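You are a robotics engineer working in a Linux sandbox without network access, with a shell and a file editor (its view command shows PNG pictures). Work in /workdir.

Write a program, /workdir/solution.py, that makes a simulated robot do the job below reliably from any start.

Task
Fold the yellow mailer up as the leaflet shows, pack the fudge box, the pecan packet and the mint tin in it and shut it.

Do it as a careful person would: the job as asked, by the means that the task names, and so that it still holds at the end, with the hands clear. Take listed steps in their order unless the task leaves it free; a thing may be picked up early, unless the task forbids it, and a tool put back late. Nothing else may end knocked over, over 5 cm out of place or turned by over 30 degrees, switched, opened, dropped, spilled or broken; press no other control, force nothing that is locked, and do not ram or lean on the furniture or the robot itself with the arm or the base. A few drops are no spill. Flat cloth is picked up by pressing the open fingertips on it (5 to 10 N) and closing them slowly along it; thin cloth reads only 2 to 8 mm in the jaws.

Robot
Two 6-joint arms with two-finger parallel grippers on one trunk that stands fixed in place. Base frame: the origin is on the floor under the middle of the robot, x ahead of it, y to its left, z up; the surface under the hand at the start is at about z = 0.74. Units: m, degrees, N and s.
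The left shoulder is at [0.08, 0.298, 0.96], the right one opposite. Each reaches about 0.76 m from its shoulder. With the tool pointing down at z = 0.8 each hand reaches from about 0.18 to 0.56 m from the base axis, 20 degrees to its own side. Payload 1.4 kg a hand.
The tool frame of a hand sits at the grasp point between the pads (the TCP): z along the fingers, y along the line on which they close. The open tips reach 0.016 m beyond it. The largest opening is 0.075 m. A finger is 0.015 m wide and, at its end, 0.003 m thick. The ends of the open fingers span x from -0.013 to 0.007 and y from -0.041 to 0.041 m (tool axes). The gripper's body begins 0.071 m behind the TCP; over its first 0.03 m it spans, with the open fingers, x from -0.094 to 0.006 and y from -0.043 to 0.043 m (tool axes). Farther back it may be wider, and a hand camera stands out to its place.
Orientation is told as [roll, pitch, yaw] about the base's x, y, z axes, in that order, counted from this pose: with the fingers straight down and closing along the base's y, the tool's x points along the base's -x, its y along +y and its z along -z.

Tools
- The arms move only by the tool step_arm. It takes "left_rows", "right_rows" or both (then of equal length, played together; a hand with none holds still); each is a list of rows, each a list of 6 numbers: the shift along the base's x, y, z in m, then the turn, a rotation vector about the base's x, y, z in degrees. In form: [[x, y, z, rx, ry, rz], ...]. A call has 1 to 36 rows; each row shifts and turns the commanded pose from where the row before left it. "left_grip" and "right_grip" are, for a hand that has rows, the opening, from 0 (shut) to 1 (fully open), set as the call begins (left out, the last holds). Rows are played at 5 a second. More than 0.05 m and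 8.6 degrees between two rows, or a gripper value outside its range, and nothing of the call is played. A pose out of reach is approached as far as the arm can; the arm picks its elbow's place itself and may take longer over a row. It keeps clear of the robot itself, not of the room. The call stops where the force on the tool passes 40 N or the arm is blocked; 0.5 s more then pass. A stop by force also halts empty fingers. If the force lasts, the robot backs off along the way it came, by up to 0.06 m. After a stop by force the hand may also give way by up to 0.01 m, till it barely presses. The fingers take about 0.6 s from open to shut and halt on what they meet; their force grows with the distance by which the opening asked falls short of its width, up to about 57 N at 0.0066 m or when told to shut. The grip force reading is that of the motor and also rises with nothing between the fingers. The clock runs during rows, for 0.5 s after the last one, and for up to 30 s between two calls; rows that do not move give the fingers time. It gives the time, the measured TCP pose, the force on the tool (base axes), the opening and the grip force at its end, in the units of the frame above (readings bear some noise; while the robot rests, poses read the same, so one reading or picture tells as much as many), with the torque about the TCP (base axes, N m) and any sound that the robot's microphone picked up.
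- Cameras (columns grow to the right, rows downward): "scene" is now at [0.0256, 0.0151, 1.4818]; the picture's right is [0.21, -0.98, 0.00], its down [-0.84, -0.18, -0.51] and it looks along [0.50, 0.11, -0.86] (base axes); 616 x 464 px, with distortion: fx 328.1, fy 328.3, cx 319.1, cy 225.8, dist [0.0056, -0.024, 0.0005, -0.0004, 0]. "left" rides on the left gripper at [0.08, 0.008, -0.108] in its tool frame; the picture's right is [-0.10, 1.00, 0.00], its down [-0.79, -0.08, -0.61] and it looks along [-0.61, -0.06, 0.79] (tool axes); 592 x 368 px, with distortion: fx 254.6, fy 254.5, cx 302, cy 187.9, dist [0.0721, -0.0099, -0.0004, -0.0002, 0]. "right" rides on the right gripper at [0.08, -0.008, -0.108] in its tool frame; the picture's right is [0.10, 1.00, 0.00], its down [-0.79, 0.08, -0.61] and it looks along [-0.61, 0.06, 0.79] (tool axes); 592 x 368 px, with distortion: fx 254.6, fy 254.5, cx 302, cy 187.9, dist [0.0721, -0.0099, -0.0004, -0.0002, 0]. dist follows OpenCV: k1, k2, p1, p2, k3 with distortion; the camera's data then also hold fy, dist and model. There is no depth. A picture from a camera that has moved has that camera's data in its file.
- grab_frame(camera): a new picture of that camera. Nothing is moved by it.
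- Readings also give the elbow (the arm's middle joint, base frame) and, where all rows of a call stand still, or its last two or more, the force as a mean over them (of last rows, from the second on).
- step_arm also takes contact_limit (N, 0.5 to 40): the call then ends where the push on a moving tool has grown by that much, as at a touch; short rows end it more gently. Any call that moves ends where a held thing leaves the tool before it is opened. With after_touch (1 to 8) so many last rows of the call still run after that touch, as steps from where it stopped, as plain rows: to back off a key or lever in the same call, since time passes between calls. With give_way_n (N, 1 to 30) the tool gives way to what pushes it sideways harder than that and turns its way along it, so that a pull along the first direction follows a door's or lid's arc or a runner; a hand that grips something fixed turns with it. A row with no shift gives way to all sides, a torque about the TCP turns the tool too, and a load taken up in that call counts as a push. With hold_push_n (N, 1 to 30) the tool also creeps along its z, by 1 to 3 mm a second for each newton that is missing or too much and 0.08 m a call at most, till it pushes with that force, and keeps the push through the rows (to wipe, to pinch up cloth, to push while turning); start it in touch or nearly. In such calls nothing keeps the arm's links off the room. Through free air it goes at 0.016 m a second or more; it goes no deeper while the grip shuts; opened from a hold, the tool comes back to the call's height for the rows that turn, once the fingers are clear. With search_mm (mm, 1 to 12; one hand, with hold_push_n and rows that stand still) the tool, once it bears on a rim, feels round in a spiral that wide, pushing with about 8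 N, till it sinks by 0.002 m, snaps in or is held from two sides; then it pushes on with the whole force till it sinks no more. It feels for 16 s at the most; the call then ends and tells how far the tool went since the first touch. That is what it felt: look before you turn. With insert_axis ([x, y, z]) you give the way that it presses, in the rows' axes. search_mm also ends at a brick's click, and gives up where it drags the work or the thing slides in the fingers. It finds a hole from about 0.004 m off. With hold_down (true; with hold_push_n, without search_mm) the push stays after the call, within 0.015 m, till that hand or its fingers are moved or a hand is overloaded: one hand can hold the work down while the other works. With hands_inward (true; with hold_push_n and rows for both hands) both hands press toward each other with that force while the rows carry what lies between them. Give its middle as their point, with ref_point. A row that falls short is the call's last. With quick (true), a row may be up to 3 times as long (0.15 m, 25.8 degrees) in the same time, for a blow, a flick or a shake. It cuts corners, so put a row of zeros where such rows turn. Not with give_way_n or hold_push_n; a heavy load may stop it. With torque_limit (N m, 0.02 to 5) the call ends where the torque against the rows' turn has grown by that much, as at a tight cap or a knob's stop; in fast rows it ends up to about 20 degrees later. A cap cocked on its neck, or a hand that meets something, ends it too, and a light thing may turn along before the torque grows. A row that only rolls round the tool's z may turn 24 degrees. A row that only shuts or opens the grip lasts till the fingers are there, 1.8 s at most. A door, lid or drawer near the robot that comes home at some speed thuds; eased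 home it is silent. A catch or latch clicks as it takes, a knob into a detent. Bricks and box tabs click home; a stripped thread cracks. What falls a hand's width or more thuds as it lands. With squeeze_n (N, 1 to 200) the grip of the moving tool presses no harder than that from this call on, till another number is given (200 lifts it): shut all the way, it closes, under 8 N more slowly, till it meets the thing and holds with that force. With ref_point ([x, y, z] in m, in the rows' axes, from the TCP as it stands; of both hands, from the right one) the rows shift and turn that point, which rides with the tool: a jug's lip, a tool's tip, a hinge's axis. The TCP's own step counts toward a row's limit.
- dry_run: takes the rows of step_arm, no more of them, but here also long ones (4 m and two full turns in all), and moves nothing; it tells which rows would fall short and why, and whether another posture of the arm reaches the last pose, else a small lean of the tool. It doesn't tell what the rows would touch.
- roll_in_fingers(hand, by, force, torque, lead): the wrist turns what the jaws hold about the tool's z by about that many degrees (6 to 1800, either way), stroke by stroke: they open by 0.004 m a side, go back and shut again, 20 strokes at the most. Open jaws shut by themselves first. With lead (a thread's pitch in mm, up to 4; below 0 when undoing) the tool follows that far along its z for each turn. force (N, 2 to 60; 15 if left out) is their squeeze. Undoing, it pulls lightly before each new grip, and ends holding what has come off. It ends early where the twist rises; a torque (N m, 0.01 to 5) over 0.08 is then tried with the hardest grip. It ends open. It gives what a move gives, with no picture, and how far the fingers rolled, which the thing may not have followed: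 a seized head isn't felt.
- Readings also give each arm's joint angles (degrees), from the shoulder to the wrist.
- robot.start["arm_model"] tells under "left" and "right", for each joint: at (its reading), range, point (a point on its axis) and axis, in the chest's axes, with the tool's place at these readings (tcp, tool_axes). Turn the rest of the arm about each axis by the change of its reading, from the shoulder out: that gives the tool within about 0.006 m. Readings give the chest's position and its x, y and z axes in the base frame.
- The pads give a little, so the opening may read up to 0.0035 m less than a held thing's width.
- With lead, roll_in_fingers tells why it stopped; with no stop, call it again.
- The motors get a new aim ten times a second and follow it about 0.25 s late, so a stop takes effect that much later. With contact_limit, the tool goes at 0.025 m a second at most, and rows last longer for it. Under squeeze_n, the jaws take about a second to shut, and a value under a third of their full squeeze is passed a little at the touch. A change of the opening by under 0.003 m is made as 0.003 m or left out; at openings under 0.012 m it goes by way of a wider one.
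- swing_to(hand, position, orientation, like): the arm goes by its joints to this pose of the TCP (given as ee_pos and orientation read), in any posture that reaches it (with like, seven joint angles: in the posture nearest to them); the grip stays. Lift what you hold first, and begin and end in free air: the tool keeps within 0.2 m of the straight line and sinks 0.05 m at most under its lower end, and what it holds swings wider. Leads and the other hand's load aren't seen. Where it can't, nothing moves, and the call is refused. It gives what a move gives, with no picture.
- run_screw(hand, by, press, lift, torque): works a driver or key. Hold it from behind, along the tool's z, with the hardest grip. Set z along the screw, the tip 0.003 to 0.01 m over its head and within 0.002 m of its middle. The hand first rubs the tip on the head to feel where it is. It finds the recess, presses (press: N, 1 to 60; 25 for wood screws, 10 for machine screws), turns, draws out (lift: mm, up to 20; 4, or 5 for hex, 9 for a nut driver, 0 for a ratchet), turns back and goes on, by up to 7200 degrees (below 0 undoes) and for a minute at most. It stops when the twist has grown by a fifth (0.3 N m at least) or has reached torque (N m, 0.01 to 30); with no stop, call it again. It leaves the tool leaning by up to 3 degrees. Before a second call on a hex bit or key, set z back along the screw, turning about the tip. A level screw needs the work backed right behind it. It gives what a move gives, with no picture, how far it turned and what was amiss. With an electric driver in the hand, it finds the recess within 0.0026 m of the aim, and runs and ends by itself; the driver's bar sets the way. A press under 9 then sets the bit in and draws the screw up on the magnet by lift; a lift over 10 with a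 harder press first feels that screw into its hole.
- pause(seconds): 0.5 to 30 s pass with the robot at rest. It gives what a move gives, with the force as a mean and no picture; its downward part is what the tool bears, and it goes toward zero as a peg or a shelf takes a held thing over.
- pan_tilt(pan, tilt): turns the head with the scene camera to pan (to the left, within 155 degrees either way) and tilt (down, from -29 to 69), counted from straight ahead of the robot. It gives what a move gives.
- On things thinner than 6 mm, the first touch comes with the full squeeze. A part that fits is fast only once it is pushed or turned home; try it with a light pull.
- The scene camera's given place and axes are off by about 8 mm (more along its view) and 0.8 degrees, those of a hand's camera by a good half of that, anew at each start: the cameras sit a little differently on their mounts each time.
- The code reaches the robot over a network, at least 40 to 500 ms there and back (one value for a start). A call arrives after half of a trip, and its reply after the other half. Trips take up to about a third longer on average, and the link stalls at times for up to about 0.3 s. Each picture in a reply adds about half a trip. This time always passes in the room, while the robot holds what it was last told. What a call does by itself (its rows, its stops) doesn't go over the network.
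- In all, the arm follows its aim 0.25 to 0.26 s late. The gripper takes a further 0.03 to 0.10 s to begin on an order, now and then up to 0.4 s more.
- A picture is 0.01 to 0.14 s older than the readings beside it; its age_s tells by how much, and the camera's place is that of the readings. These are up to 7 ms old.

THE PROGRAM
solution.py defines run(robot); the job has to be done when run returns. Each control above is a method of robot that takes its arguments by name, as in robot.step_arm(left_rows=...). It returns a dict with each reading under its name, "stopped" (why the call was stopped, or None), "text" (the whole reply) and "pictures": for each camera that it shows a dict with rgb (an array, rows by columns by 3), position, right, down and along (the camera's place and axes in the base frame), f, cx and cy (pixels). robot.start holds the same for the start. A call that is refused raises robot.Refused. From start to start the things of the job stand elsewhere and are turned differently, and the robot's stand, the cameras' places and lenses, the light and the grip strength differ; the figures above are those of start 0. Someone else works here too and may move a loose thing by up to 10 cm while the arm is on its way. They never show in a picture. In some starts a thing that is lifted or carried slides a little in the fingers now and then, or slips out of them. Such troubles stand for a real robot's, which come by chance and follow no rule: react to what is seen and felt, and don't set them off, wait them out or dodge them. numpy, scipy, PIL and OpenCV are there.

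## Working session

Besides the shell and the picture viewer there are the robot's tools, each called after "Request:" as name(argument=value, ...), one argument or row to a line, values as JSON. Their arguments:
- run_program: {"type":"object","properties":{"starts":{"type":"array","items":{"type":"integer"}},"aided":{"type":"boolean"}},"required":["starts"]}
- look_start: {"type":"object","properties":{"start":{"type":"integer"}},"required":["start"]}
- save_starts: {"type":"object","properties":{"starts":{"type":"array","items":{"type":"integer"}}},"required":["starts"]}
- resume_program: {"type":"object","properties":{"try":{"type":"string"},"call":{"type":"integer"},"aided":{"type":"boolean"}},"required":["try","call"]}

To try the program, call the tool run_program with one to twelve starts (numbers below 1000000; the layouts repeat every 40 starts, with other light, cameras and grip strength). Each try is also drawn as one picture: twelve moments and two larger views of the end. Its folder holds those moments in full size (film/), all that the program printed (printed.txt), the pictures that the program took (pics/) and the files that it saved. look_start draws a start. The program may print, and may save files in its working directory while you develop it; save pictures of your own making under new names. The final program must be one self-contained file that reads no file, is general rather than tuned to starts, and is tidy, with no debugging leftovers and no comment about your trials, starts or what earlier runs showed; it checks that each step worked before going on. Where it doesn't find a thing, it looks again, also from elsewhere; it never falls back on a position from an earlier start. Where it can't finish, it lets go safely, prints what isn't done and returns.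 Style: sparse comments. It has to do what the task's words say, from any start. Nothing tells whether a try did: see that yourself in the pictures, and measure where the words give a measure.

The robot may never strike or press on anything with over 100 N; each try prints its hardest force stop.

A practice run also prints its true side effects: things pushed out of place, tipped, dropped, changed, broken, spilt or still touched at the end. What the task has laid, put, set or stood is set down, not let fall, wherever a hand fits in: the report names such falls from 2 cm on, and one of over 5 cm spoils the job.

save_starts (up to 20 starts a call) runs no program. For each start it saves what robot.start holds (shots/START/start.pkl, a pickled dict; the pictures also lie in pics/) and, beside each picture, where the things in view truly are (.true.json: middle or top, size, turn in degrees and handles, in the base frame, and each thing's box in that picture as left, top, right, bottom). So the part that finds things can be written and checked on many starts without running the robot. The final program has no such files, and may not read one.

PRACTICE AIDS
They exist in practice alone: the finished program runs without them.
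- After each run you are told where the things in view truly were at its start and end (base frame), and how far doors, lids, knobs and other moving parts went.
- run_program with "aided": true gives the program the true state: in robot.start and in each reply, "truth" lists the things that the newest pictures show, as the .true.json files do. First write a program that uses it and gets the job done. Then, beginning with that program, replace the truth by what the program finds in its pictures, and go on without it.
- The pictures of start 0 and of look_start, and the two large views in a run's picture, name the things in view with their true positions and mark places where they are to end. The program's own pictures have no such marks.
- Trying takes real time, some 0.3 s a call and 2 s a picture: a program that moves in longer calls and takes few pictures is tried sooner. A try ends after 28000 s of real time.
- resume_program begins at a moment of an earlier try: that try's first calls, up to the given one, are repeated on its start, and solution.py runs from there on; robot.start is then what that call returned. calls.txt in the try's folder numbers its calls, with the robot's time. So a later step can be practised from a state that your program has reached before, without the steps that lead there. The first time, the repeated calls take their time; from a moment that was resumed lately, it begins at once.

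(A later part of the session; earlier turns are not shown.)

Request:
run_program(
  starts=[4019,4011,4013,4002,4005,4027,4029,4030,4033,4036,4038,4039],
)

```text
start 4019: the program ran to its end; ended at 924 s after 525 calls; force stops 0; side effects: none; picture: runs/136_start4019/film.png
truly, at the start (base frame, m): yellow mailer middle [0.54, -0.058, 0.741], turned 119.0 degrees; fudge box middle [0.407, 0.368, 0.749], turned 127.0 degrees; yellow mailer inside top [0.536, -0.06, 0.743], turned 119.0 degrees; pecan packet middle [0.342, 0.258, 0.748], turned 10.0 degrees; mint tin middle [0.399, -0.381, 0.748], turned 41.0 degrees; yellow mailer right inner wall middle [0.445, 0.115, 0.741], turned to 0.0 degrees (shut 90.0, open 0.0); yellow mailer right wall top middle [0.462, 0.084, 0.741], turned to 0.0 degrees (shut 90.0, open 0.0); yellow mailer right back ear middle [0.411, 0.001, 0.741], turned to 0.0 degrees (shut 90.0, open 0.0); yellow mailer right lid wing middle [0.339, -0.047, 0.741], turned to 0.0 degrees (shut 90.0, open 0.0); yellow mailer right outer wall middle [0.48, 0.052, 0.741], turned to -0.0 degrees (shut 90.0, open 0.0); yellow mailer right front ear middle [0.56, 0.083, 0.741], turned to -0.0 degrees (shut 90.0, open 0.0); yellow mailer back wall middle [0.464, -0.1, 0.741], turned to -0.0 degrees (shut 90.0, open 0.0); yellow mailer lid middle [0.389, -0.14, 0.741], turned to -0.0 degrees (shut 90.0, open 0.0); yellow mailer left lid wing middle [0.44, -0.233, 0.741], turned to 0.0 degrees (shut 90.0, open 0.0); yellow mailer tuck flap middle [0.318, -0.179, 0.741], turned to -0.0 degrees (shut 90.0, open 0.0); yellow mailer front wall middle [0.616, -0.017, 0.741], turned to 0.0 degrees (shut 90.0, open 0.0)
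truly, at the end (base frame, m): pecan packet middle [0.45, 0.005, 0.769], turned 1.0 degrees; mint tin middle [0.452, 0.005, 0.786], turned 3.0 degrees
truly, parts that move: yellow mailer right inner wall turns from 90 (shut) to 0 (open) degrees: 0 at the start, 0 to 111.7 on the way, 86.6 at the end; yellow mailer right wall top turns from 90 (shut) to 0 (open) degrees: 0 at the start, -2.3 to 99.1 on the way, 92.6 at the end; yellow mailer right back ear turns from 90 (shut) to 0 (open) degrees: 0 at the start, -5.1 to 145.3 on the way, 89.5 at the end; yellow mailer right lid wing turns from 90 (shut) to 0 (open) degrees: 0 at the start, 0 to 94.2 on the way, 89.1 at the end; yellow mailer right outer wall turns from 90 (shut) to 0 (open) degrees: -0 at the start, -0.2 to 90.5 on the way, 89.6 at the end; yellow mailer right front ear turns from 90 (shut) to 0 (open) degrees: -0 at the start, -17.2 to 148.5 on the way, 89.5 at the end; yellow mailer back wall turns from 90 (shut) to 0 (open) degrees: -0 at the start, -0.3 to 140 on the way, 91 at the end; yellow mailer lid turns from 90 (shut) to 0 (open) degrees: -0 at the start, -2.1 to 91.5 on the way, 91.5 at the end
The mailer is folded, packed and shut.

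start 4011: the program ran to its end; ended at 953 s after 538 calls; force stops 0; side effects: none; picture: runs/136_start4011/film.png
truly, at the start (base frame, m): yellow mailer middle [0.362, -0.248, 0.741], turned -30.0 degrees; fudge box middle [0.251, 0.009, 0.749], turned -111.0 degrees; yellow mailer inside top [0.364, -0.245, 0.743], turned -30.0 degrees; pecan packet middle [0.229, 0.19, 0.748], turned -83.0 degrees; mint tin middle [0.195, -0.486, 0.748], turned 102.0 degrees; yellow mailer left back ear middle [0.306, -0.117, 0.741], turned to 0.0 degrees (shut 90.0, open 0.0); yellow mailer left lid wing middle [0.356, -0.047, 0.741], turned to 0.0 degrees (shut 90.0, open 0.0); yellow mailer left inner wall middle [0.191, -0.149, 0.741], turned to 0.0 degrees (shut 90.0, open 0.0); yellow mailer left wall top middle [0.222, -0.167, 0.741], turned to 0.0 degrees (shut 90.0, open 0.0); yellow mailer left outer wall middle [0.253, -0.185, 0.741], turned to -0.0 degrees (shut 90.0, open 0.0); yellow mailer front wall middle [0.318, -0.323, 0.741], turned to 0.0 degrees (shut 90.0, open 0.0); yellow mailer left front ear middle [0.22, -0.265, 0.741], turned to -0.0 degrees (shut 90.0, open 0.0); yellow mailer right front ear middle [0.417, -0.379, 0.741], turned to -0.0 degrees (shut 90.0, open 0.0); yellow mailer back wall middle [0.405, -0.173, 0.741], turned to -0.0 degrees (shut 90.0, open 0.0); yellow mailer lid middle [0.448, -0.1, 0.741], turned to -0.0 degrees (shut 90.0, open 0.0); yellow mailer tuck flap middle [0.488, -0.029, 0.741], turned to -0.0 degrees (shut 90.0, open 0.0)
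truly, at the end (base frame, m): yellow mailer middle [0.439, -0.003, 0.741], turned -90.0 degrees; fudge box middle [0.442, -0.008, 0.752], turned 179.0 degrees; yellow mailer inside top [0.443, -0.003, 0.743], turned -90.0 degrees; pecan packet middle [0.249, 0.42, 0.748], turned -46.0 degrees; mint tin middle [0.195, -0.486, 0.748], turned 102.0 degrees
truly, parts that move: yellow mailer left back ear turns from 90 (shut) to 0 (open) degrees: 0 at the start, -5.1 to 145.4 on the way, 89.5 at the end; yellow mailer left lid wing turns from 90 (shut) to 0 (open) degrees: 0 at the start, 0 to 1 on the way, 0.7 at the end; yellow mailer left inner wall turns from 90 (shut) to 0 (open) degrees: 0 at the start, 0 to 110.8 on the way, 86.5 at the end; yellow mailer left wall top turns from 90 (shut) to 0 (open) degrees: 0 at the start, -2.8 to 99.1 on the way, 92.9 at the end; yellow mailer left outer wall turns from 90 (shut) to 0 (open) degrees: -0 at the start, -2.1 to 90.4 on the way, 89.6 at the end; yellow mailer front wall turns from 90 (shut) to 0 (open) degrees: 0 at the start, 0 to 140.8 on the way, 89.4 at the end; yellow mailer left front ear turns from 90 (shut) to 0 (open) degrees: -0 at the start, -6.5 to 145.8 on the way, 89.5 at the end; yellow mailer right front ear turns from 90 (shut) to 0 (open) degrees: -0 at the start, -7.6 to 152.5 on the way, 89.5 at the end
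Stopped: a move fell short. Not done: pack the pecan packet, pack the mint tin, fold the wings in, tuck the flap in and shut the lid.

start 4013: the program ran to its end; ended at 1196 s after 546 calls; force stops 0; side effects: none; picture: runs/136_start4013/film.png
truly, at the start (base frame, m): yellow mailer middle [0.433, -0.024, 0.741], turned -77.0 degrees; fudge box middle [0.474, 0.325, 0.749], turned 24.0 degrees; yellow mailer inside top [0.437, -0.023, 0.743], turned -77.0 degrees; pecan packet middle [0.586, 0.284, 0.748], turned 68.0 degrees; mint tin middle [0.445, -0.349, 0.748], turned 52.0 degrees; yellow mailer left inner wall middle [0.39, 0.168, 0.741], turned to 0.0 degrees (shut 90.0, open 0.0); yellow mailer left wall top middle [0.397, 0.134, 0.741], turned to 0.0 degrees (shut 90.0, open 0.0); yellow mailer left outer wall middle [0.405, 0.099, 0.741], turned to -0.0 degrees (shut 90.0, open 0.0); yellow mailer left front ear middle [0.325, 0.068, 0.741], turned to -0.0 degrees (shut 90.0, open 0.0); yellow mailer left back ear middle [0.491, 0.105, 0.741], turned to 0.0 degrees (shut 90.0, open 0.0); yellow mailer right front ear middle [0.375, -0.154, 0.741], turned to -0.0 degrees (shut 90.0, open 0.0); yellow mailer front wall middle [0.349, -0.043, 0.741], turned to 0.0 degrees (shut 90.0, open 0.0); yellow mailer right outer wall middle [0.461, -0.147, 0.741], turned to -0.0 degrees (shut 90.0, open 0.0); yellow mailer right wall top middle [0.469, -0.182, 0.741], turned to 0.0 degrees (shut 90.0, open 0.0); yellow mailer left lid wing middle [0.577, 0.117, 0.741], turned to 0.0 degrees (shut 90.0, open 0.0); yellow mailer back wall middle [0.518, -0.005, 0.741], turned to -0.0 degrees (shut 90.0, open 0.0)
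truly, at the end (base frame, m): yellow mailer middle [0.448, 0.001, 0.741], turned -87.0 degrees; pecan packet middle [0.454, -0.002, 0.769], turned -177.0 degrees
truly, parts that move: yellow mailer left inner wall turns from 90 (shut) to 0 (open) degrees: 0 at the start, 0 to 105 on the way, 86.5 at the end; yellow mailer left wall top turns from 90 (shut) to 0 (open) degrees: 0 at the start, -3.4 to 99.2 on the way, 92.9 at the end; yellow mailer left outer wall turns from 90 (shut) to 0 (open) degrees: -0 at the start, -2.2 to 90.5 on the way, 89.6 at the end; yellow mailer left front ear turns from 90 (shut) to 0 (open) degrees: -0 at the start, -6.1 to 154.8 on the way, 89.5 at the end; yellow mailer left back ear turns from 90 (shut) to 0 (open) degrees: 0 at the start, -4.7 to 145 on the way, 89.5 at the end; yellow mailer right front ear turns from 90 (shut) to 0 (open) degrees: -0 at the start, -10.5 to 148.4 on the way, 89.5 at the end; yellow mailer front wall turns from 90 (shut) to 0 (open) degrees: 0 at the start, -0.9 to 141.2 on the way, 89.3 at the end; yellow mailer right outer wall turns from 90 (shut) to 0 (open) degrees: -0 at the start, -1 to 90.4 on the way, 89.6 at the end
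The mailer is folded, packed and shut.

start 4002: the program ran to its end; ended at 998 s after 550 calls; force stops 0; side effects: none; picture: runs/136_start4002/film.png
truly, at the start (base frame, m): yellow mailer middle [0.411, 0.076, 0.741], turned -160.0 degrees; fudge box middle [0.262, 0.341, 0.749], turned 42.0 degrees; yellow mailer inside top [0.412, 0.072, 0.743], turned -160.0 degrees; pecan packet middle [0.434, 0.341, 0.748], turned 17.0 degrees; mint tin middle [0.365, -0.325, 0.748], turned 91.0 degrees; yellow mailer right back ear middle [0.332, -0.042, 0.741], turned to 0.0 degrees (shut 90.0, open 0.0); yellow mailer right wall top middle [0.258, 0.022, 0.741], turned to 0.0 degrees (shut 90.0, open 0.0); yellow mailer right inner wall middle [0.225, 0.01, 0.741], turned to 0.0 degrees (shut 90.0, open 0.0); yellow mailer right outer wall middle [0.292, 0.034, 0.741], turned to -0.0 degrees (shut 90.0, open 0.0); yellow mailer front wall middle [0.382, 0.157, 0.741], turned to 0.0 degrees (shut 90.0, open 0.0); yellow mailer right lid wing middle [0.368, -0.121, 0.741], turned to 0.0 degrees (shut 90.0, open 0.0); yellow mailer left front ear middle [0.489, 0.194, 0.741], turned to -0.0 degrees (shut 90.0, open 0.0); yellow mailer right front ear middle [0.275, 0.118, 0.741], turned to -0.0 degrees (shut 90.0, open 0.0); yellow mailer back wall middle [0.44, -0.006, 0.741], turned to -0.0 degrees (shut 90.0, open 0.0); yellow mailer lid middle [0.468, -0.086, 0.741], turned to -0.0 degrees (shut 90.0, open 0.0); yellow mailer left outer wall middle [0.529, 0.118, 0.741], turned to -0.0 degrees (shut 90.0, open 0.0)
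truly, at the end (base frame, m): yellow mailer middle [0.465, 0.011, 0.741], turned -86.0 degrees; pecan packet middle [0.467, 0.009, 0.769], turned 2.0 degrees
truly, parts that move: yellow mailer right back ear turns from 90 (shut) to 0 (open) degrees: 0 at the start, -5 to 145.1 on the way, 90 at the end; yellow mailer right wall top turns from 90 (shut) to 0 (open) degrees: 0 at the start, -2.1 to 99.2 on the way, 92.6 at the end; yellow mailer right inner wall turns from 90 (shut) to 0 (open) degrees: 0 at the start, -0.1 to 109.6 on the way, 86.8 at the end; yellow mailer right outer wall turns from 90 (shut) to 0 (open) degrees: -0 at the start, -2 to 90.5 on the way, 89.6 at the end; yellow mailer front wall turns from 90 (shut) to 0 (open) degrees: 0 at the start, 0 to 140.8 on the way, 89.3 at the end; yellow mailer right lid wing turns from 90 (shut) to 0 (open) degrees: 0 at the start, -3.9 to 94.9 on the way, 89.1 at the end; yellow mailer left front ear turns from 90 (shut) to 0 (open) degrees: -0 at the start, -8 to 147.7 on the way, 89.5 at the end; yellow mailer right front ear turns from 90 (shut) to 0 (open) degrees: -0 at the start, -6.8 to 147.9 on the way, 89.5 at the end
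The mailer is folded, packed and shut.

start 4005: the program ran to its end; ended at 1072 s after 588 calls; force stops 1, the hardest at 40 N; side effects: none; picture: runs/136_start4005/film.png
truly, at the start (base frame, m): yellow mailer middle [0.342, -0.091, 0.741], turned -89.0 degrees; fudge box middle [0.292, 0.199, 0.749], turned 75.0 degrees; yellow mailer inside top [0.346, -0.091, 0.743], turned -89.0 degrees; pecan packet middle [0.491, 0.238, 0.748], turned -126.0 degrees; mint tin middle [0.584, -0.305, 0.748], turned 133.0 degrees; yellow mailer front wall middle [0.255, -0.093, 0.741], turned to 0.0 degrees (shut 90.0, open 0.0); yellow mailer right front ear middle [0.259, -0.206, 0.741], turned to -0.0 degrees (shut 90.0, open 0.0); yellow mailer right outer wall middle [0.345, -0.217, 0.741], turned to -0.0 degrees (shut 90.0, open 0.0); yellow mailer back wall middle [0.428, -0.089, 0.741], turned to -0.0 degrees (shut 90.0, open 0.0); yellow mailer right wall top middle [0.345, -0.253, 0.741], turned to 0.0 degrees (shut 90.0, open 0.0); yellow mailer right back ear middle [0.429, -0.202, 0.741], turned to 0.0 degrees (shut 90.0, open 0.0); yellow mailer left inner wall middle [0.337, 0.106, 0.741], turned to 0.0 degrees (shut 90.0, open 0.0); yellow mailer left front ear middle [0.254, 0.021, 0.741], turned to -0.0 degrees (shut 90.0, open 0.0); yellow mailer right inner wall middle [0.346, -0.288, 0.741], turned to 0.0 degrees (shut 90.0, open 0.0); yellow mailer left outer wall middle [0.339, 0.035, 0.741], turned to -0.0 degrees (shut 90.0, open 0.0); yellow mailer left wall top middle [0.338, 0.071, 0.741], turned to 0.0 degrees (shut 90.0, open 0.0)
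truly, at the end (base frame, m): yellow mailer middle [0.434, -0.003, 0.741], turned -89.0 degrees; pecan packet middle [0.437, -0.006, 0.769], turned 179.0 degrees
truly, parts that move: yellow mailer front wall turns from 90 (shut) to 0 (open) degrees: 0 at the start, -0.6 to 139.9 on the way, 89.3 at the end; yellow mailer right front ear turns from 90 (shut) to 0 (open) degrees: -0 at the start, -16.9 to 151.1 on the way, 89.5 at the end; yellow mailer right outer wall turns from 90 (shut) to 0 (open) degrees: -0 at the start, -2 to 90.5 on the way, 89.6 at the end; yellow mailer back wall turns from 90 (shut) to 0 (open) degrees: -0 at the start, -0.3 to 139.8 on the way, 91.1 at the end; yellow mailer right wall top turns from 90 (shut) to 0 (open) degrees: 0 at the start, -3.4 to 99.2 on the way, 92.6 at the end; yellow mailer right back ear turns from 90 (shut) to 0 (open) degrees: 0 at the start, -5 to 144.3 on the way, 89.5 at the end; yellow mailer left inner wall turns from 90 (shut) to 0 (open) degrees: 0 at the start, -0.4 to 105.2 on the way, 87.6 at the end; yellow mailer left front ear turns from 90 (shut) to 0 (open) degrees: -0 at the start, -4.7 to 148 on the way, 89.5 at the end
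The mailer is folded, packed and shut.

start 4027: the program ran to its end; ended at 1014 s after 573 calls; force stops 0; side effects: none; picture: runs/136_start4027/film.png
truly, at the start (base frame, m): yellow mailer middle [0.482, -0.096, 0.741], turned 91.0 degrees; fudge box middle [0.387, 0.159, 0.749], turned -87.0 degrees; yellow mailer inside top [0.478, -0.096, 0.743], turned 91.0 degrees; pecan packet middle [0.601, 0.139, 0.748], turned 174.0 degrees; mint tin middle [0.295, -0.337, 0.748], turned -126.0 degrees; yellow mailer left lid wing middle [0.312, -0.205, 0.741], turned to 0.0 degrees (shut 90.0, open 0.0); yellow mailer left back ear middle [0.399, -0.211, 0.741], turned to 0.0 degrees (shut 90.0, open 0.0); yellow mailer right lid wing middle [0.309, 0.007, 0.741], turned to 0.0 degrees (shut 90.0, open 0.0); yellow mailer lid middle [0.311, -0.099, 0.741], turned to -0.0 degrees (shut 90.0, open 0.0); yellow mailer right back ear middle [0.395, 0.017, 0.741], turned to 0.0 degrees (shut 90.0, open 0.0); yellow mailer back wall middle [0.395, -0.097, 0.741], turned to -0.0 degrees (shut 90.0, open 0.0); yellow mailer left outer wall middle [0.484, -0.222, 0.741], turned to -0.0 degrees (shut 90.0, open 0.0); yellow mailer tuck flap middle [0.229, -0.1, 0.741], turned to -0.0 degrees (shut 90.0, open 0.0); yellow mailer left wall top middle [0.485, -0.258, 0.741], turned to 0.0 degrees (shut 90.0, open 0.0); yellow mailer right inner wall middle [0.478, 0.101, 0.741], turned to 0.0 degrees (shut 90.0, open 0.0); yellow mailer right wall top middle [0.479, 0.066, 0.741], turned to 0.0 degrees (shut 90.0, open 0.0)
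truly, at the end (base frame, m): yellow mailer middle [0.431, 0.014, 0.741], turned -83.0 degrees; pecan packet middle [0.437, 0.01, 0.769], turned -172.0 degrees
truly, parts that move: yellow mailer left lid wing turns from 90 (shut) to 0 (open) degrees: 0 at the start, -0.4 to 99.5 on the way, 89.1 at the end; yellow mailer left back ear turns from 90 (shut) to 0 (open) degrees: 0 at the start, -5.1 to 143.1 on the way, 89.5 at the end; yellow mailer right lid wing turns from 90 (shut) to 0 (open) degrees: 0 at the start, -19 to 94.5 on the way, 89.1 at the end; yellow mailer lid turns from 90 (shut) to 0 (open) degrees: -0 at the start, -2.2 to 91.5 on the way, 91.5 at the end; yellow mailer right back ear turns from 90 (shut) to 0 (open) degrees: 0 at the start, -4.8 to 144.2 on the way, 89.5 at the end; yellow mailer back wall turns from 90 (shut) to 0 (open) degrees: -0 at the start, -0.3 to 139.8 on the way, 91 at the end; yellow mailer left outer wall turns from 90 (shut) to 0 (open) degrees: -0 at the start, -0.8 to 90.4 on the way, 89.6 at the end; yellow mailer tuck flap turns from 90 (shut) to 0 (open) degrees: -0 at the start, -0 to 123.1 on the way, 88.1 at the end
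The mailer is folded, packed and shut.

start 4029: the program ran to its end; ended at 1186 s after 585 calls; force stops 0; side effects: none; picture: runs/136_start4029/film.png
truly, at the start (base frame, m): yellow mailer middle [0.292, -0.153, 0.741], turned -73.0 degrees; fudge box middle [0.522, 0.062, 0.749], turned 159.0 degrees; yellow mailer inside top [0.296, -0.152, 0.743], turned -73.0 degrees; pecan packet middle [0.362, 0.129, 0.748], turned -68.0 degrees; mint tin middle [0.512, -0.316, 0.748], turned 28.0 degrees; yellow mailer left inner wall middle [0.234, 0.035, 0.741], turned to 0.0 degrees (shut 90.0, open 0.0); yellow mailer left back ear middle [0.34, -0.019, 0.741], turned to 0.0 degrees (shut 90.0, open 0.0); yellow mailer left wall top middle [0.244, 0.001, 0.741], turned to 0.0 degrees (shut 90.0, open 0.0); yellow mailer left lid wing middle [0.424, -0.001, 0.741], turned to 0.0 degrees (shut 90.0, open 0.0); yellow mailer left outer wall middle [0.255, -0.033, 0.741], turned to -0.0 degrees (shut 90.0, open 0.0); yellow mailer front wall middle [0.21, -0.179, 0.741], turned to 0.0 degrees (shut 90.0, open 0.0); yellow mailer left front ear middle [0.177, -0.07, 0.741], turned to -0.0 degrees (shut 90.0, open 0.0); yellow mailer back wall middle [0.375, -0.128, 0.741], turned to -0.0 degrees (shut 90.0, open 0.0); yellow mailer right outer wall middle [0.33, -0.274, 0.741], turned to -0.0 degrees (shut 90.0, open 0.0); yellow mailer right front ear middle [0.245, -0.287, 0.741], turned to -0.0 degrees (shut 90.0, open 0.0); yellow mailer lid middle [0.456, -0.102, 0.741], turned to -0.0 degrees (shut 90.0, open 0.0)
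truly, at the end (base frame, m): yellow mailer middle [0.445, -0.003, 0.741], turned -90.0 degrees; pecan packet middle [0.453, -0.005, 0.769], turned 0.0 degrees
truly, parts that move: yellow mailer left inner wall turns from 90 (shut) to 0 (open) degrees: 0 at the start, 0 to 111.6 on the way, 86.8 at the end; yellow mailer left back ear turns from 90 (shut) to 0 (open) degrees: 0 at the start, -4.3 to 141 on the way, 89.5 at the end; yellow mailer left wall top turns from 90 (shut) to 0 (open) degrees: 0 at the start, -3.5 to 99.2 on the way, 92.6 at the end; yellow mailer left lid wing turns from 90 (shut) to 0 (open) degrees: 0 at the start, 0 to 101.8 on the way, 88.5 at the end; yellow mailer left outer wall turns from 90 (shut) to 0 (open) degrees: -0 at the start, -0.1 to 90.4 on the way, 89.6 at the end; yellow mailer front wall turns from 90 (shut) to 0 (open) degrees: 0 at the start, -0.3 to 140.2 on the way, 89.3 at the end; yellow mailer left front ear turns from 90 (shut) to 0 (open) degrees: -0 at the start, -16.1 to 148.3 on the way, 89.5 at the end; yellow mailer back wall turns from 90 (shut) to 0 (open) degrees: -0 at the start, -0.5 to 139.3 on the way, 91.1 at the end
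The mailer is folded, packed and shut.

start 4030: the program ran to its end; ended at 1150 s after 603 calls; force stops 0; side effects: none; picture: runs/136_start4030/film.png
truly, at the start (base frame, m): yellow mailer middle [0.373, -0.152, 0.741], turned -63.0 degrees; fudge box middle [0.453, 0.153, 0.749], turned 12.0 degrees; yellow mailer inside top [0.376, -0.15, 0.743], turned -63.0 degrees; pecan packet middle [0.256, 0.243, 0.748], turned -105.0 degrees; mint tin middle [0.351, -0.372, 0.748], turned -11.0 degrees; yellow mailer front wall middle [0.296, -0.192, 0.741], turned to 0.0 degrees (shut 90.0, open 0.0); yellow mailer right front ear middle [0.349, -0.292, 0.741], turned to -0.0 degrees (shut 90.0, open 0.0); yellow mailer right outer wall middle [0.431, -0.264, 0.741], turned to -0.0 degrees (shut 90.0, open 0.0); yellow mailer left inner wall middle [0.282, 0.023, 0.741], turned to 0.0 degrees (shut 90.0, open 0.0); yellow mailer left wall top middle [0.299, -0.008, 0.741], turned to 0.0 degrees (shut 90.0, open 0.0); yellow mailer right wall top middle [0.447, -0.296, 0.741], turned to 0.0 degrees (shut 90.0, open 0.0); yellow mailer left outer wall middle [0.315, -0.04, 0.741], turned to -0.0 degrees (shut 90.0, open 0.0); yellow mailer left front ear middle [0.245, -0.09, 0.741], turned to -0.0 degrees (shut 90.0, open 0.0); yellow mailer right inner wall middle [0.463, -0.327, 0.741], turned to 0.0 degrees (shut 90.0, open 0.0); yellow mailer back wall middle [0.45, -0.113, 0.741], turned to -0.0 degrees (shut 90.0, open 0.0); yellow mailer right back ear middle [0.501, -0.214, 0.741], turned to 0.0 degrees (shut 90.0, open 0.0)
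truly, at the end (base frame, m): yellow mailer middle [0.447, 0.005, 0.741], turned -88.0 degrees; pecan packet middle [0.457, 0.002, 0.769], turned -178.0 degrees; mint tin middle [0.451, 0.006, 0.786], turned 3.0 degrees
truly, parts that move: yellow mailer front wall turns from 90 (shut) to 0 (open) degrees: 0 at the start, -1.9 to 140.5 on the way, 89.3 at the end; yellow mailer right front ear turns from 90 (shut) to 0 (open) degrees: -0 at the start, -5.4 to 148.8 on the way, 89.5 at the end; yellow mailer right outer wall turns from 90 (shut) to 0 (open) degrees: -0 at the start, -2.2 to 90.4 on the way, 89.6 at the end; yellow mailer left inner wall turns from 90 (shut) to 0 (open) degrees: 0 at the start, 0 to 106 on the way, 86.8 at the end; yellow mailer left wall top turns from 90 (shut) to 0 (open) degrees: 0 at the start, -3.7 to 99 on the way, 92.5 at the end; yellow mailer right wall top turns from 90 (shut) to 0 (open) degrees: 0 at the start, -3.1 to 99.1 on the way, 92.4 at the end; yellow mailer left outer wall turns from 90 (shut) to 0 (open) degrees: -0 at the start, -0.2 to 90.5 on the way, 89.6 at the end; yellow mailer left front ear turns from 90 (shut) to 0 (open) degrees: -0 at the start, -13.8 to 147.3 on the way, 89.5 at the end
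The mailer is folded, packed and shut.

start 4033: the program ran to its end; ended at 1072 s after 609 calls; force stops 0; side effects: none; picture: runs/136_start4033/film.png
truly, at the start (base frame, m): yellow mailer middle [0.292, 0.032, 0.741], turned -122.0 degrees; fudge box middle [0.314, 0.322, 0.749], turned 136.0 degrees; yellow mailer inside top [0.296, 0.03, 0.743], turned -122.0 degrees; pecan packet middle [0.525, 0.138, 0.748], turned -129.0 degrees; mint tin middle [0.336, -0.319, 0.748], turned 43.0 degrees; yellow mailer right back ear middle [0.304, -0.11, 0.741], turned to 0.0 degrees (shut 90.0, open 0.0); yellow mailer left wall top middle [0.378, 0.169, 0.741], turned to 0.0 degrees (shut 90.0, open 0.0); yellow mailer left inner wall middle [0.396, 0.199, 0.741], turned to 0.0 degrees (shut 90.0, open 0.0); yellow mailer left outer wall middle [0.359, 0.139, 0.741], turned to -0.0 degrees (shut 90.0, open 0.0); yellow mailer left front ear middle [0.28, 0.174, 0.741], turned to -0.0 degrees (shut 90.0, open 0.0); yellow mailer back wall middle [0.366, -0.014, 0.741], turned to -0.0 degrees (shut 90.0, open 0.0); yellow mailer right lid wing middle [0.382, -0.149, 0.741], turned to 0.0 degrees (shut 90.0, open 0.0); yellow mailer right outer wall middle [0.226, -0.075, 0.741], turned to -0.0 degrees (shut 90.0, open 0.0); yellow mailer right wall top middle [0.207, -0.105, 0.741], turned to 0.0 degrees (shut 90.0, open 0.0); yellow mailer lid middle [0.438, -0.059, 0.741], turned to -0.0 degrees (shut 90.0, open 0.0); yellow mailer left back ear middle [0.425, 0.084, 0.741], turned to 0.0 degrees (shut 90.0, open 0.0)
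truly, at the end (base frame, m): yellow mailer middle [0.432, 0.007, 0.741], turned -87.0 degrees; pecan packet middle [0.433, 0.004, 0.769], turned 3.0 degrees; mint tin middle [0.438, 0.01, 0.786], turned 4.0 degrees; yellow mailer left wall top middle [0.427, 0.097, 0.807], turned to 86.9 degrees (shut 90.0, open 0.0)
truly, parts that move: yellow mailer right back ear turns from 90 (shut) to 0 (open) degrees: 0 at the start, -5 to 144.4 on the way, 89.5 at the end; yellow mailer left wall top turns from 90 (shut) to 0 (open) degrees: 0 at the start, -3.3 to 99 on the way, 86.9 at the end; yellow mailer left inner wall turns from 90 (shut) to 0 (open) degrees: 0 at the start, 0 to 110.9 on the way, 92.5 at the end; yellow mailer left outer wall turns from 90 (shut) to 0 (open) degrees: -0 at the start, -1.7 to 90.4 on the way, 89.6 at the end; yellow mailer left front ear turns from 90 (shut) to 0 (open) degrees: -0 at the start, -5.2 to 152.4 on the way, 89.5 at the end; yellow mailer back wall turns from 90 (shut) to 0 (open) degrees: -0 at the start, -0.1 to 139.9 on the way, 91 at the end; yellow mailer right lid wing turns from 90 (shut) to 0 (open) degrees: 0 at the start, 0 to 94.3 on the way, 89.1 at the end; yellow mailer right outer wall turns from 90 (shut) to 0 (open) degrees: -0 at the start, -0.1 to 90.4 on the way, 89.6 at the end
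The mailer is folded, packed and shut.

start 4036: the program ran to its end; ended at 955 s after 524 calls; force stops 0; side effects: none; picture: runs/136_start4036/film.png
truly, at the start (base frame, m): yellow mailer middle [0.455, -0.163, 0.741], turned -21.0 degrees; fudge box middle [0.377, 0.329, 0.749], turned 150.0 degrees; yellow mailer inside top [0.456, -0.159, 0.743], turned -21.0 degrees; pecan packet middle [0.326, 0.169, 0.748], turned 134.0 degrees; mint tin middle [0.307, -0.345, 0.748], turned -83.0 degrees; yellow mailer left wall top middle [0.303, -0.105, 0.741], turned to 0.0 degrees (shut 90.0, open 0.0); yellow mailer left outer wall middle [0.337, -0.118, 0.741], turned to -0.0 degrees (shut 90.0, open 0.0); yellow mailer left front ear middle [0.318, -0.202, 0.741], turned to -0.0 degrees (shut 90.0, open 0.0); yellow mailer left inner wall middle [0.27, -0.093, 0.741], turned to 0.0 degrees (shut 90.0, open 0.0); yellow mailer left back ear middle [0.378, -0.043, 0.741], turned to 0.0 degrees (shut 90.0, open 0.0); yellow mailer front wall middle [0.424, -0.243, 0.741], turned to 0.0 degrees (shut 90.0, open 0.0); yellow mailer left lid wing middle [0.416, 0.035, 0.741], turned to 0.0 degrees (shut 90.0, open 0.0); yellow mailer back wall middle [0.485, -0.082, 0.741], turned to -0.0 degrees (shut 90.0, open 0.0); yellow mailer lid middle [0.516, -0.003, 0.741], turned to -0.0 degrees (shut 90.0, open 0.0); yellow mailer right front ear middle [0.531, -0.283, 0.741], turned to -0.0 degrees (shut 90.0, open 0.0); yellow mailer right outer wall middle [0.573, -0.208, 0.741], turned to -0.0 degrees (shut 90.0, open 0.0)
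truly, at the end (base frame, m): yellow mailer middle [0.455, 0.003, 0.741], turned -88.0 degrees; pecan packet middle [0.461, 0.001, 0.769], turned -178.0 degrees
truly, parts that move: yellow mailer left wall top turns from 90 (shut) to 0 (open) degrees: 0 at the start, -2.4 to 98.8 on the way, 92.4 at the end; yellow mailer left outer wall turns from 90 (shut) to 0 (open) degrees: -0 at the start, -0.2 to 90.4 on the way, 89.6 at the end; yellow mailer left front ear turns from 90 (shut) to 0 (open) degrees: -0 at the start, -11.1 to 144.9 on the way, 89.5 at the end; yellow mailer left inner wall turns from 90 (shut) to 0 (open) degrees: 0 at the start, -0.1 to 105 on the way, 86.9 at the end; yellow mailer left back ear turns from 90 (shut) to 0 (open) degrees: 0 at the start, -14 to 142 on the way, 89.5 at the end; yellow mailer front wall turns from 90 (shut) to 0 (open) degrees: 0 at the start, -0.7 to 140.9 on the way, 89.3 at the end; yellow mailer left lid wing turns from 90 (shut) to 0 (open) degrees: 0 at the start, 0 to 100.1 on the way, 89.1 at the end; yellow mailer back wall turns from 90 (shut) to 0 (open) degrees: -0 at the start, -0.1 to 140.2 on the way, 91.1 at the end
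The mailer is folded, packed and shut.

start 4038: the program ran to its end; ended at 925 s after 528 calls; force stops 0; side effects: none; picture: runs/136_start4038/film.png
truly, at the start (base frame, m): yellow mailer middle [0.425, -0.032, 0.741], turned 158.0 degrees; fudge box middle [0.288, 0.333, 0.749], turned 162.0 degrees; yellow mailer inside top [0.423, -0.036, 0.743], turned 158.0 degrees; pecan packet middle [0.435, 0.228, 0.748], turned -34.0 degrees; mint tin middle [0.275, -0.389, 0.748], turned -53.0 degrees; yellow mailer right back ear middle [0.287, -0.067, 0.741], turned to 0.0 degrees (shut 90.0, open 0.0); yellow mailer right front ear middle [0.352, 0.09, 0.741], turned to -0.0 degrees (shut 90.0, open 0.0); yellow mailer back wall middle [0.392, -0.112, 0.741], turned to -0.0 degrees (shut 90.0, open 0.0); yellow mailer right lid wing middle [0.262, -0.15, 0.741], turned to 0.0 degrees (shut 90.0, open 0.0); yellow mailer right wall top middle [0.275, 0.03, 0.741], turned to 0.0 degrees (shut 90.0, open 0.0); yellow mailer right inner wall middle [0.243, 0.043, 0.741], turned to 0.0 degrees (shut 90.0, open 0.0); yellow mailer lid middle [0.36, -0.191, 0.741], turned to -0.0 degrees (shut 90.0, open 0.0); yellow mailer right outer wall middle [0.309, 0.016, 0.741], turned to -0.0 degrees (shut 90.0, open 0.0); yellow mailer tuck flap middle [0.329, -0.266, 0.741], turned to -0.0 degrees (shut 90.0, open 0.0); yellow mailer front wall middle [0.458, 0.048, 0.741], turned to 0.0 degrees (shut 90.0, open 0.0); yellow mailer left back ear middle [0.498, -0.154, 0.741], turned to 0.0 degrees (shut 90.0, open 0.0)
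truly, at the end (base frame, m): yellow mailer middle [0.444, 0.01, 0.741], turned -88.0 degrees; pecan packet middle [0.448, 0.008, 0.769], turned 1.0 degrees
truly, parts that move: yellow mailer right back ear turns from 90 (shut) to 0 (open) degrees: 0 at the start, -13.5 to 144.7 on the way, 89.5 at the end; yellow mailer right front ear turns from 90 (shut) to 0 (open) degrees: -0 at the start, -7.4 to 148.6 on the way, 89.5 at the end; yellow mailer back wall turns from 90 (shut) to 0 (open) degrees: -0 at the start, -0.2 to 140.4 on the way, 91 at the end; yellow mailer right lid wing turns from 90 (shut) to 0 (open) degrees: 0 at the start, -0.1 to 95.4 on the way, 89 at the end; yellow mailer right wall top turns from 90 (shut) to 0 (open) degrees: 0 at the start, -2.1 to 98.8 on the way, 92.8 at the end; yellow mailer right inner wall turns from 90 (shut) to 0 (open) degrees: 0 at the start, 0 to 110.1 on the way, 86.4 at the end; yellow mailer lid turns from 90 (shut) to 0 (open) degrees: -0 at the start, -1.3 to 91.5 on the way, 91.5 at the end; yellow mailer right outer wall turns from 90 (shut) to 0 (open) degrees: -0 at the start, -1.2 to 90.4 on the way, 89.6 at the end
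The mailer is folded, packed and shut.

start 4039: the program ran to its end; ended at 1087 s after 561 calls; force stops 0; side effects: none; picture: runs/136_start4039/film.png
truly, at the start (base frame, m): yellow mailer middle [0.47, 0.007, 0.741], turned 86.0 degrees; fudge box middle [0.301, 0.305, 0.749], turned 177.0 degrees; yellow mailer inside top [0.466, 0.008, 0.743], turned 86.0 degrees; pecan packet middle [0.19, 0.206, 0.748], turned 65.0 degrees; mint tin middle [0.257, -0.201, 0.748], turned 100.0 degrees; yellow mailer left lid wing middle [0.292, -0.087, 0.741], turned to 0.0 degrees (shut 90.0, open 0.0); yellow mailer left back ear middle [0.378, -0.101, 0.741], turned to 0.0 degrees (shut 90.0, open 0.0); yellow mailer lid middle [0.299, 0.019, 0.741], turned to -0.0 degrees (shut 90.0, open 0.0); yellow mailer back wall middle [0.384, 0.013, 0.741], turned to -0.0 degrees (shut 90.0, open 0.0); yellow mailer left outer wall middle [0.462, -0.118, 0.741], turned to -0.0 degrees (shut 90.0, open 0.0); yellow mailer left wall top middle [0.459, -0.154, 0.741], turned to 0.0 degrees (shut 90.0, open 0.0); yellow mailer tuck flap middle [0.218, 0.024, 0.741], turned to -0.0 degrees (shut 90.0, open 0.0); yellow mailer left inner wall middle [0.457, -0.189, 0.741], turned to 0.0 degrees (shut 90.0, open 0.0); yellow mailer right lid wing middle [0.306, 0.124, 0.741], turned to 0.0 degrees (shut 90.0, open 0.0); yellow mailer right back ear middle [0.393, 0.126, 0.741], turned to 0.0 degrees (shut 90.0, open 0.0); yellow mailer right inner wall middle [0.483, 0.204, 0.741], turned to 0.0 degrees (shut 90.0, open 0.0)
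truly, at the end (base frame, m): yellow mailer middle [0.446, -0.006, 0.741], turned -87.0 degrees; pecan packet middle [0.447, -0.009, 0.769], turned 2.0 degrees
truly, parts that move: yellow mailer left lid wing turns from 90 (shut) to 0 (open) degrees: 0 at the start, -22.1 to 99.1 on the way, 89.1 at the end; yellow mailer left back ear turns from 90 (shut) to 0 (open) degrees: 0 at the start, -4.1 to 144.2 on the way, 89.5 at the end; yellow mailer lid turns from 90 (shut) to 0 (open) degrees: -0 at the start, -2.1 to 91.5 on the way, 91.5 at the end; yellow mailer back wall turns from 90 (shut) to 0 (open) degrees: -0 at the start, -0.3 to 139.6 on the way, 91 at the end; yellow mailer left outer wall turns from 90 (shut) to 0 (open) degrees: -0 at the start, -0.7 to 90.5 on the way, 89.6 at the end; yellow mailer left wall top turns from 90 (shut) to 0 (open) degrees: 0 at the start, -3.5 to 99.2 on the way, 92.4 at the end; yellow mailer tuck flap turns from 90 (shut) to 0 (open) degrees: -0 at the start, -0 to 122.2 on the way, 88.1 at the end; yellow mailer left inner wall turns from 90 (shut) to 0 (open) degrees: 0 at the start, 0 to 111.2 on the way, 87 at the end
The mailer is folded, packed and shut.
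```

```bash
cd /workdir; ls; cmp solution.py tmp/final_134.py && echo same; ls runs | grep ^136; cat runs/136_start4011/printed.txt; tail -40 runs/136_start4011/calls.txt | cut -c1-260
```

```text
__pycache__
bak
build.py
core.py
dbg.py
dev.py
dev2.py
ed.py
fake.py
final.py
full.py
geo.py
job.py
kin.py
last.sh
lidlog.sh
lk.sh
locklog.sh
model.py
mont.py
old
pack.py
pics
runs
see.py
shots
sight.py
solution.py
start0
steps.py
tl.sh
tmp
vis0.py
same
136_start4002
136_start4005
136_start4011
136_start4013
136_start4019
136_start4027
136_start4029
136_start4030
136_start4033
136_start4036
136_start4038
136_start4039
Stopped: a move fell short. Not done: pack the pecan packet, pack the mint tin, fold the wings in, tuck the flap in and shut the lid.
499 904.6 s step_arm
500 905.9 s step_arm
501 908.6 s step_arm
502 909.5 s step_arm
503 909.8 s grab_frame
504 910.2 s grab_frame
505 910.6 s grab_frame
506 914.7 s step_arm
507 915.6 s swing_to
508 916.5 s step_arm
509 916.7 s grab_frame
510 918.0 s step_arm
511 919.1 s step_arm
512 920.2 s step_arm
513 921.3 s step_arm
514 922.4 s step_arm
515 924.0 s step_arm
516 925.3 s step_arm
517 926.6 s step_arm
518 929.3 s step_arm
519 930.2 s step_arm
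520 930.4 s grab_frame
521 930.8 s grab_frame
522 931.3 s grab_frame
523 932.4 s grab_frame
524 936.5 s step_arm
525 937.5 s step_arm
526 938.4 s swing_to
527 939.3 s step_arm
528 939.5 s grab_frame
529 940.8 s step_arm
530 941.9 s step_arm
531 943.0 s step_arm
532 944.1 s step_arm
533 945.2 s step_arm
534 946.8 s step_arm
535 948.1 s step_arm
536 949.4 s step_arm
537 952.1 s step_arm
538 953.0 s step_arm
```

```bash
cd /workdir; cat pack.py
```

```text
from steps import *

LEAN = 33
CARRY = .042 * Z


def grasp(middle, yaw, lean):
    """The grip across an item whose underside has this middle; the hand leans along it, toward yaw."""
    along = slope(0, yaw)
    return middle + (.006 + .0065 * abs(sin(lean))) * Z - .005 * sin(lean) * along, hand_axes(Z * cos(lean) + along * sin(lean), along)


class Packer(Folder):
    def views(self):
        yield self.look('scene')
        for (x, y, z, pitch), hand in product(((.24, .42, .9, 15), (.26, .2, .92, 15), (.45, .36, .98, -15)), HANDS):
            self.hover(hand, np.array([x, -SIGN[hand] * y, z]), turn(Y, pitch) @ DOWN, 0, 0)
            view = self.look(hand)
            self.away(hand)
            yield view

    def loose(self, view, name):
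        """The middle of the item's underside and its turn, if the view shows it on the table outside the box."""
        _, middle, yaw = find_item(view, name, (.47, 0), (340, 620), range(0, 180, 12), 3)
        fits = {other: find_item(view, other, middle, 6, yaw + np.arange(-10, 11, 2), 1) for other in ITEMS}
        self.seen_item(name, *fits[name])
        outside = (abs((middle - self.t) @ self.R)[:2] > (.1, .06)).any()
        if outside and fits[name][0] >= max(1.15, *[fit[0] for fit in fits.values()]):
            return fits[name][1:]

    def spot(self, *names):
        """Finds these items, and notes anew where the others show in the same views."""
        found = dict.fromkeys([*names, *self.items])
        for view in self.views():
            found = {name: place or self.loose(view, name) for name, place in found.items()}
            if all(found[name] for name in names):
                self.items.update({name: place for name, place in found.items() if place})
                return
        raise Trouble(f'the {next(name for name in names if not found[name])} is not in sight')

    def grasp_room(self, hand, middle, yaw, lean):
        tip, R = grasp(middle, yaw, lean)
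        return self.arm[hand].margin([(tip, R), (tip + .035 * Z, R), (tip - .06 * R[:, 2] + .02 * Z, R)])

    def gap(self, name, place):
        return min([np.linalg.norm(middle - place) for other, (middle, _) in self.items.items() if other != name], default=1)

    def plan_grasp(self, name, leans):
        middle, yaw = self.items[name]
        if self.gap(name, middle) < .085:
            return None
        hands = HANDS if middle[1] > 0 else HANDS[::-1]
        for need in (10, 8 if LEAN in leans else 3):
            for hand in hands[:1 + (abs(middle[1]) < .1)]:
                for lean in leans:
                    room, best = max((self.grasp_room(hand, middle, a, lean), a) for a in (yaw, yaw + 180))
                    if room > need and (name, lean) not in self.shunned:
                        return hand, best, lean

    def pick(self, name, hand, yaw, lean):
        middle = self.items[name][0]
        tip, R = grasp(middle, yaw, lean)
        self.hover(hand, tip, R, .075, .02 * Z - .06 * R[:, 2])
        self.move(hand, (None,))
        score, middle, yaw = find_item(self.look(hand), name, middle, 20, yaw + np.arange(-24, 25, 2), 1, colours=WIDE_REDNESS)
        self.seen_item(name, score, middle, yaw)
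        if score < 1:
            raise Moved(f'the {name} is not where it was')
        tip, R = grasp(middle, yaw, lean)
        self.follow(hand, [(tip - gap * R[:, 2], R, 0 * Z) for gap in (.04, .03, .022, 0)])
        self.move(hand, (None,), grip=0, squeeze_n=15, hold=6)
        self.say('grip', hand)
        self.check_load(hand, name)
        self.loaded = True
        self.move(hand, (tip + CARRY,), step=.02)

    def check_load(self, hand, name):
        if abs(self.width(hand) - MM * ITEMS[name][1]) > .006:
            raise Trouble(f'the {name} is not in the fingers')

    def set_down(self, hand, name, middle, yaw, lean):
        tip, R = grasp(middle, yaw, lean)
        self.move(hand, (tip + .01 * Z, R), (tip - .002 * Z,), (None, None, -2 * Z), step=.01, hold=1)
        self.say('set', hand)
        self.check_load(hand, name)
        if self.tip(hand)[2] > tip[2] + .009:
            return False
        self.loaded = False
        self.move(hand, (tip, R, 0 * Z), grip=(ITEMS[name][1] + 16) / 75, squeeze_n=200, hold=3)
        return True

    def bring(self, hand, name, place, yaw, lean):
        self.play({hand: self.glide(hand, *grasp(place + CARRY, yaw, lean))})
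        return self.set_down(hand, name, place, yaw, lean)

    def clearance(self, middle):
        """How far a place is to the side of the room that the mailer needs where it lies and where it is turned."""
        if self.angles['front'] > 25:
            return min(np.linalg.norm(middle[:2] - box) for box in (self.t[:2], STATION)) - .25
        blank = self.t + self.outline() @ self.R.T
        return min(np.linalg.norm(middle[:2] - (.38, 0)) - .36, np.linalg.norm((blank - middle)[:, :2], axis=1).min() - .09, abs(middle[1]) - .24)

    def berth(self, name, hand, lean):
        """A free place at that hand's side, where it can set the item down now and take it for packing later."""
        places = [np.array([x, -SIGN[hand] * y, TABLE]) for x in np.arange(self.edge + .06, min(self.foot[:, 0].min() - .07, .55), .02) for y in np.arange(.26, .47, .02)]
        places = [p for p in places if self.gap(name, p) > .105]
        here = self.items[name][0]
        places.sort(key=lambda p: np.linalg.norm(p - here) - 8 * min(self.clearance(p), .02) - 2 * min(.09, *[self.gap(name, on) for on in np.linspace(here, p, 8)]))
        for later, now in ((14, 12), (14, 4), (8, 3)):
            for place in places:
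                for yaw in 180 + SIGN[hand] * np.array([20, 45]):
                    if self.grasp_room(hand, place, yaw, LEAN) > later and self.grasp_room(hand, place, yaw, lean) > now:
                        return place, yaw
        raise Trouble(f'there is no room for the {name}')

    def rake(self, name):
        """Draws an item that no hand can grip toward where one can, clear of the others."""
        middle = self.items[name][0]
        goal = np.array([self.inland(.4), np.copysign(.3, middle[1]), TABLE])
        ways = [length * slope(0, heading) for length in (.05, .08, .11) for heading in range(0, 360, 20)]
        way = min(ways, key=lambda way: np.linalg.norm(middle + way - goal) - 2 * sum(min(self.gap(name, middle + way * u), .105) for u in (.5, 1)))
        self.draw(middle + MM * ITEMS[name][2] * Z, way)

    def park(self, name):
        for _ in range(4):
            plan = self.plan_grasp(name, (0, 12, 24, -15, -30))
            if plan:
                break
            self.rake(name)
            self.shunned.clear()
            self.spot(name)
        else:
            raise Trouble(f'the {name} is out of reach')
        hand, _, lean = plan
        place, yaw = self.berth(name, hand, lean)
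        try:
            self.pick(name, *plan)
        except OutOfReach:
            self.shunned.add((name, lean))
            raise
        if not self.bring(hand, name, place, yaw, lean):
            self.move(hand, (*grasp(place + CARRY, yaw, lean), 0 * Z), step=.01)
            self.bring(hand, name, self.items[name][0], plan[1], lean)
            raise Trouble(f'something is in the way of the {name}')
        self.lift(hand, .08 * Z)
        self.away(hand)
        self.items[name] = place, yaw

    def clear_table(self):
        self.locate()
        self.spot(*ITEMS)
        for name in sorted(ITEMS, key=lambda name: self.clearance(self.items[name][0])):
            middle = self.items[name][0]
            if self.clearance(middle) < -.01 and self.clearance(self.berth(name, LEFT if middle[1] > 0 else RIGHT, 0)[0]) > self.clearance(middle) + .02:
                self.park(name)
                self.locate()

    def packed(self, name, floor):
        view = self.look('scene')
        fit = find_item(view, name, self.t, (26, 60), range(0, 180, 10), 2, TABLE + MM * floor, WIDE_REDNESS)
        self.seen_item(name, *fit)
        centre = view.grid(self.point(LEFT, 0, 8, 0), 15, 3, TABLE + MM * (floor + ITEMS[name][2]))[1]
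        if fit[0] < .2 or (view.sample(view.share, centre) < .42).mean() < .25:
            return False
        return floor < 10 or not any(self.loose(other, name) for other in ([view] if fit[0] > 1.1 else self.views()))

    def make_ready(self, name):
        """Sees to it that the item lies where it can be taken with the lean that the box needs."""
        self.spot(name)
        off = self.items[name][0] - self.t
        if np.linalg.norm(off) < .19:
            hand = RIGHT if off[1] > 0 else LEFT
            self.hold_side(hand)
            self.slide(hand, -SIGN[hand] * .12)
        if not self.plan_grasp(name, [LEAN]) or self.clearance(self.items[name][0]) < 0:
            self.park(name)
            self.locate()
            self.spot(name)

    def lay_in(self, name, floor):
        plan = self.plan_grasp(name, [LEAN])
        if not plan:
            raise Trouble(f'the {name} does not lie as it should')
        hand, aim = plan[0], (105 - ITEMS[name][0]) / 4
        self.pick(name, *plan)
        self.locate()

        def at(x, y, z):
            return grasp(self.point(hand, x, y, z), self.yaw() - 90, LEAN)
        self.play({hand: self.glide(hand, *at(240, -20, 40))})
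        self.move(hand, at(170, -20, 40), at(150, -20, 82), at(20, -20, 82), at(0, -5, 82))
        for y in (aim, aim + 8, aim - 8):
            self.move(hand, (*at(0, y, 78), 0 * Z), step=.01, hold=1)
            self.say('over', hand)
            if self.set_down(hand, name, self.point(hand, 0, 13, floor), self.yaw() - 90, LEAN):
                break
        else:
            raise Trouble(f'the {name} does not come down')
        self.move(hand, at(0, 0, floor + 30), at(0, -20, 90), at(160, -30, 110), step=.025)
        self.away(hand)

    def pack(self, name, floor):
        """Lays an item into the box, on what lies there, with its underside so many mm above the table."""
        if not self.packed(name, floor):
            self.make_ready(name)
            self.centre()
            self.lay_in(name, floor)
            self.locate()
            if not self.packed(name, floor):
                raise Trouble(f'the {name} is not in the box')
        del self.items[name]
```

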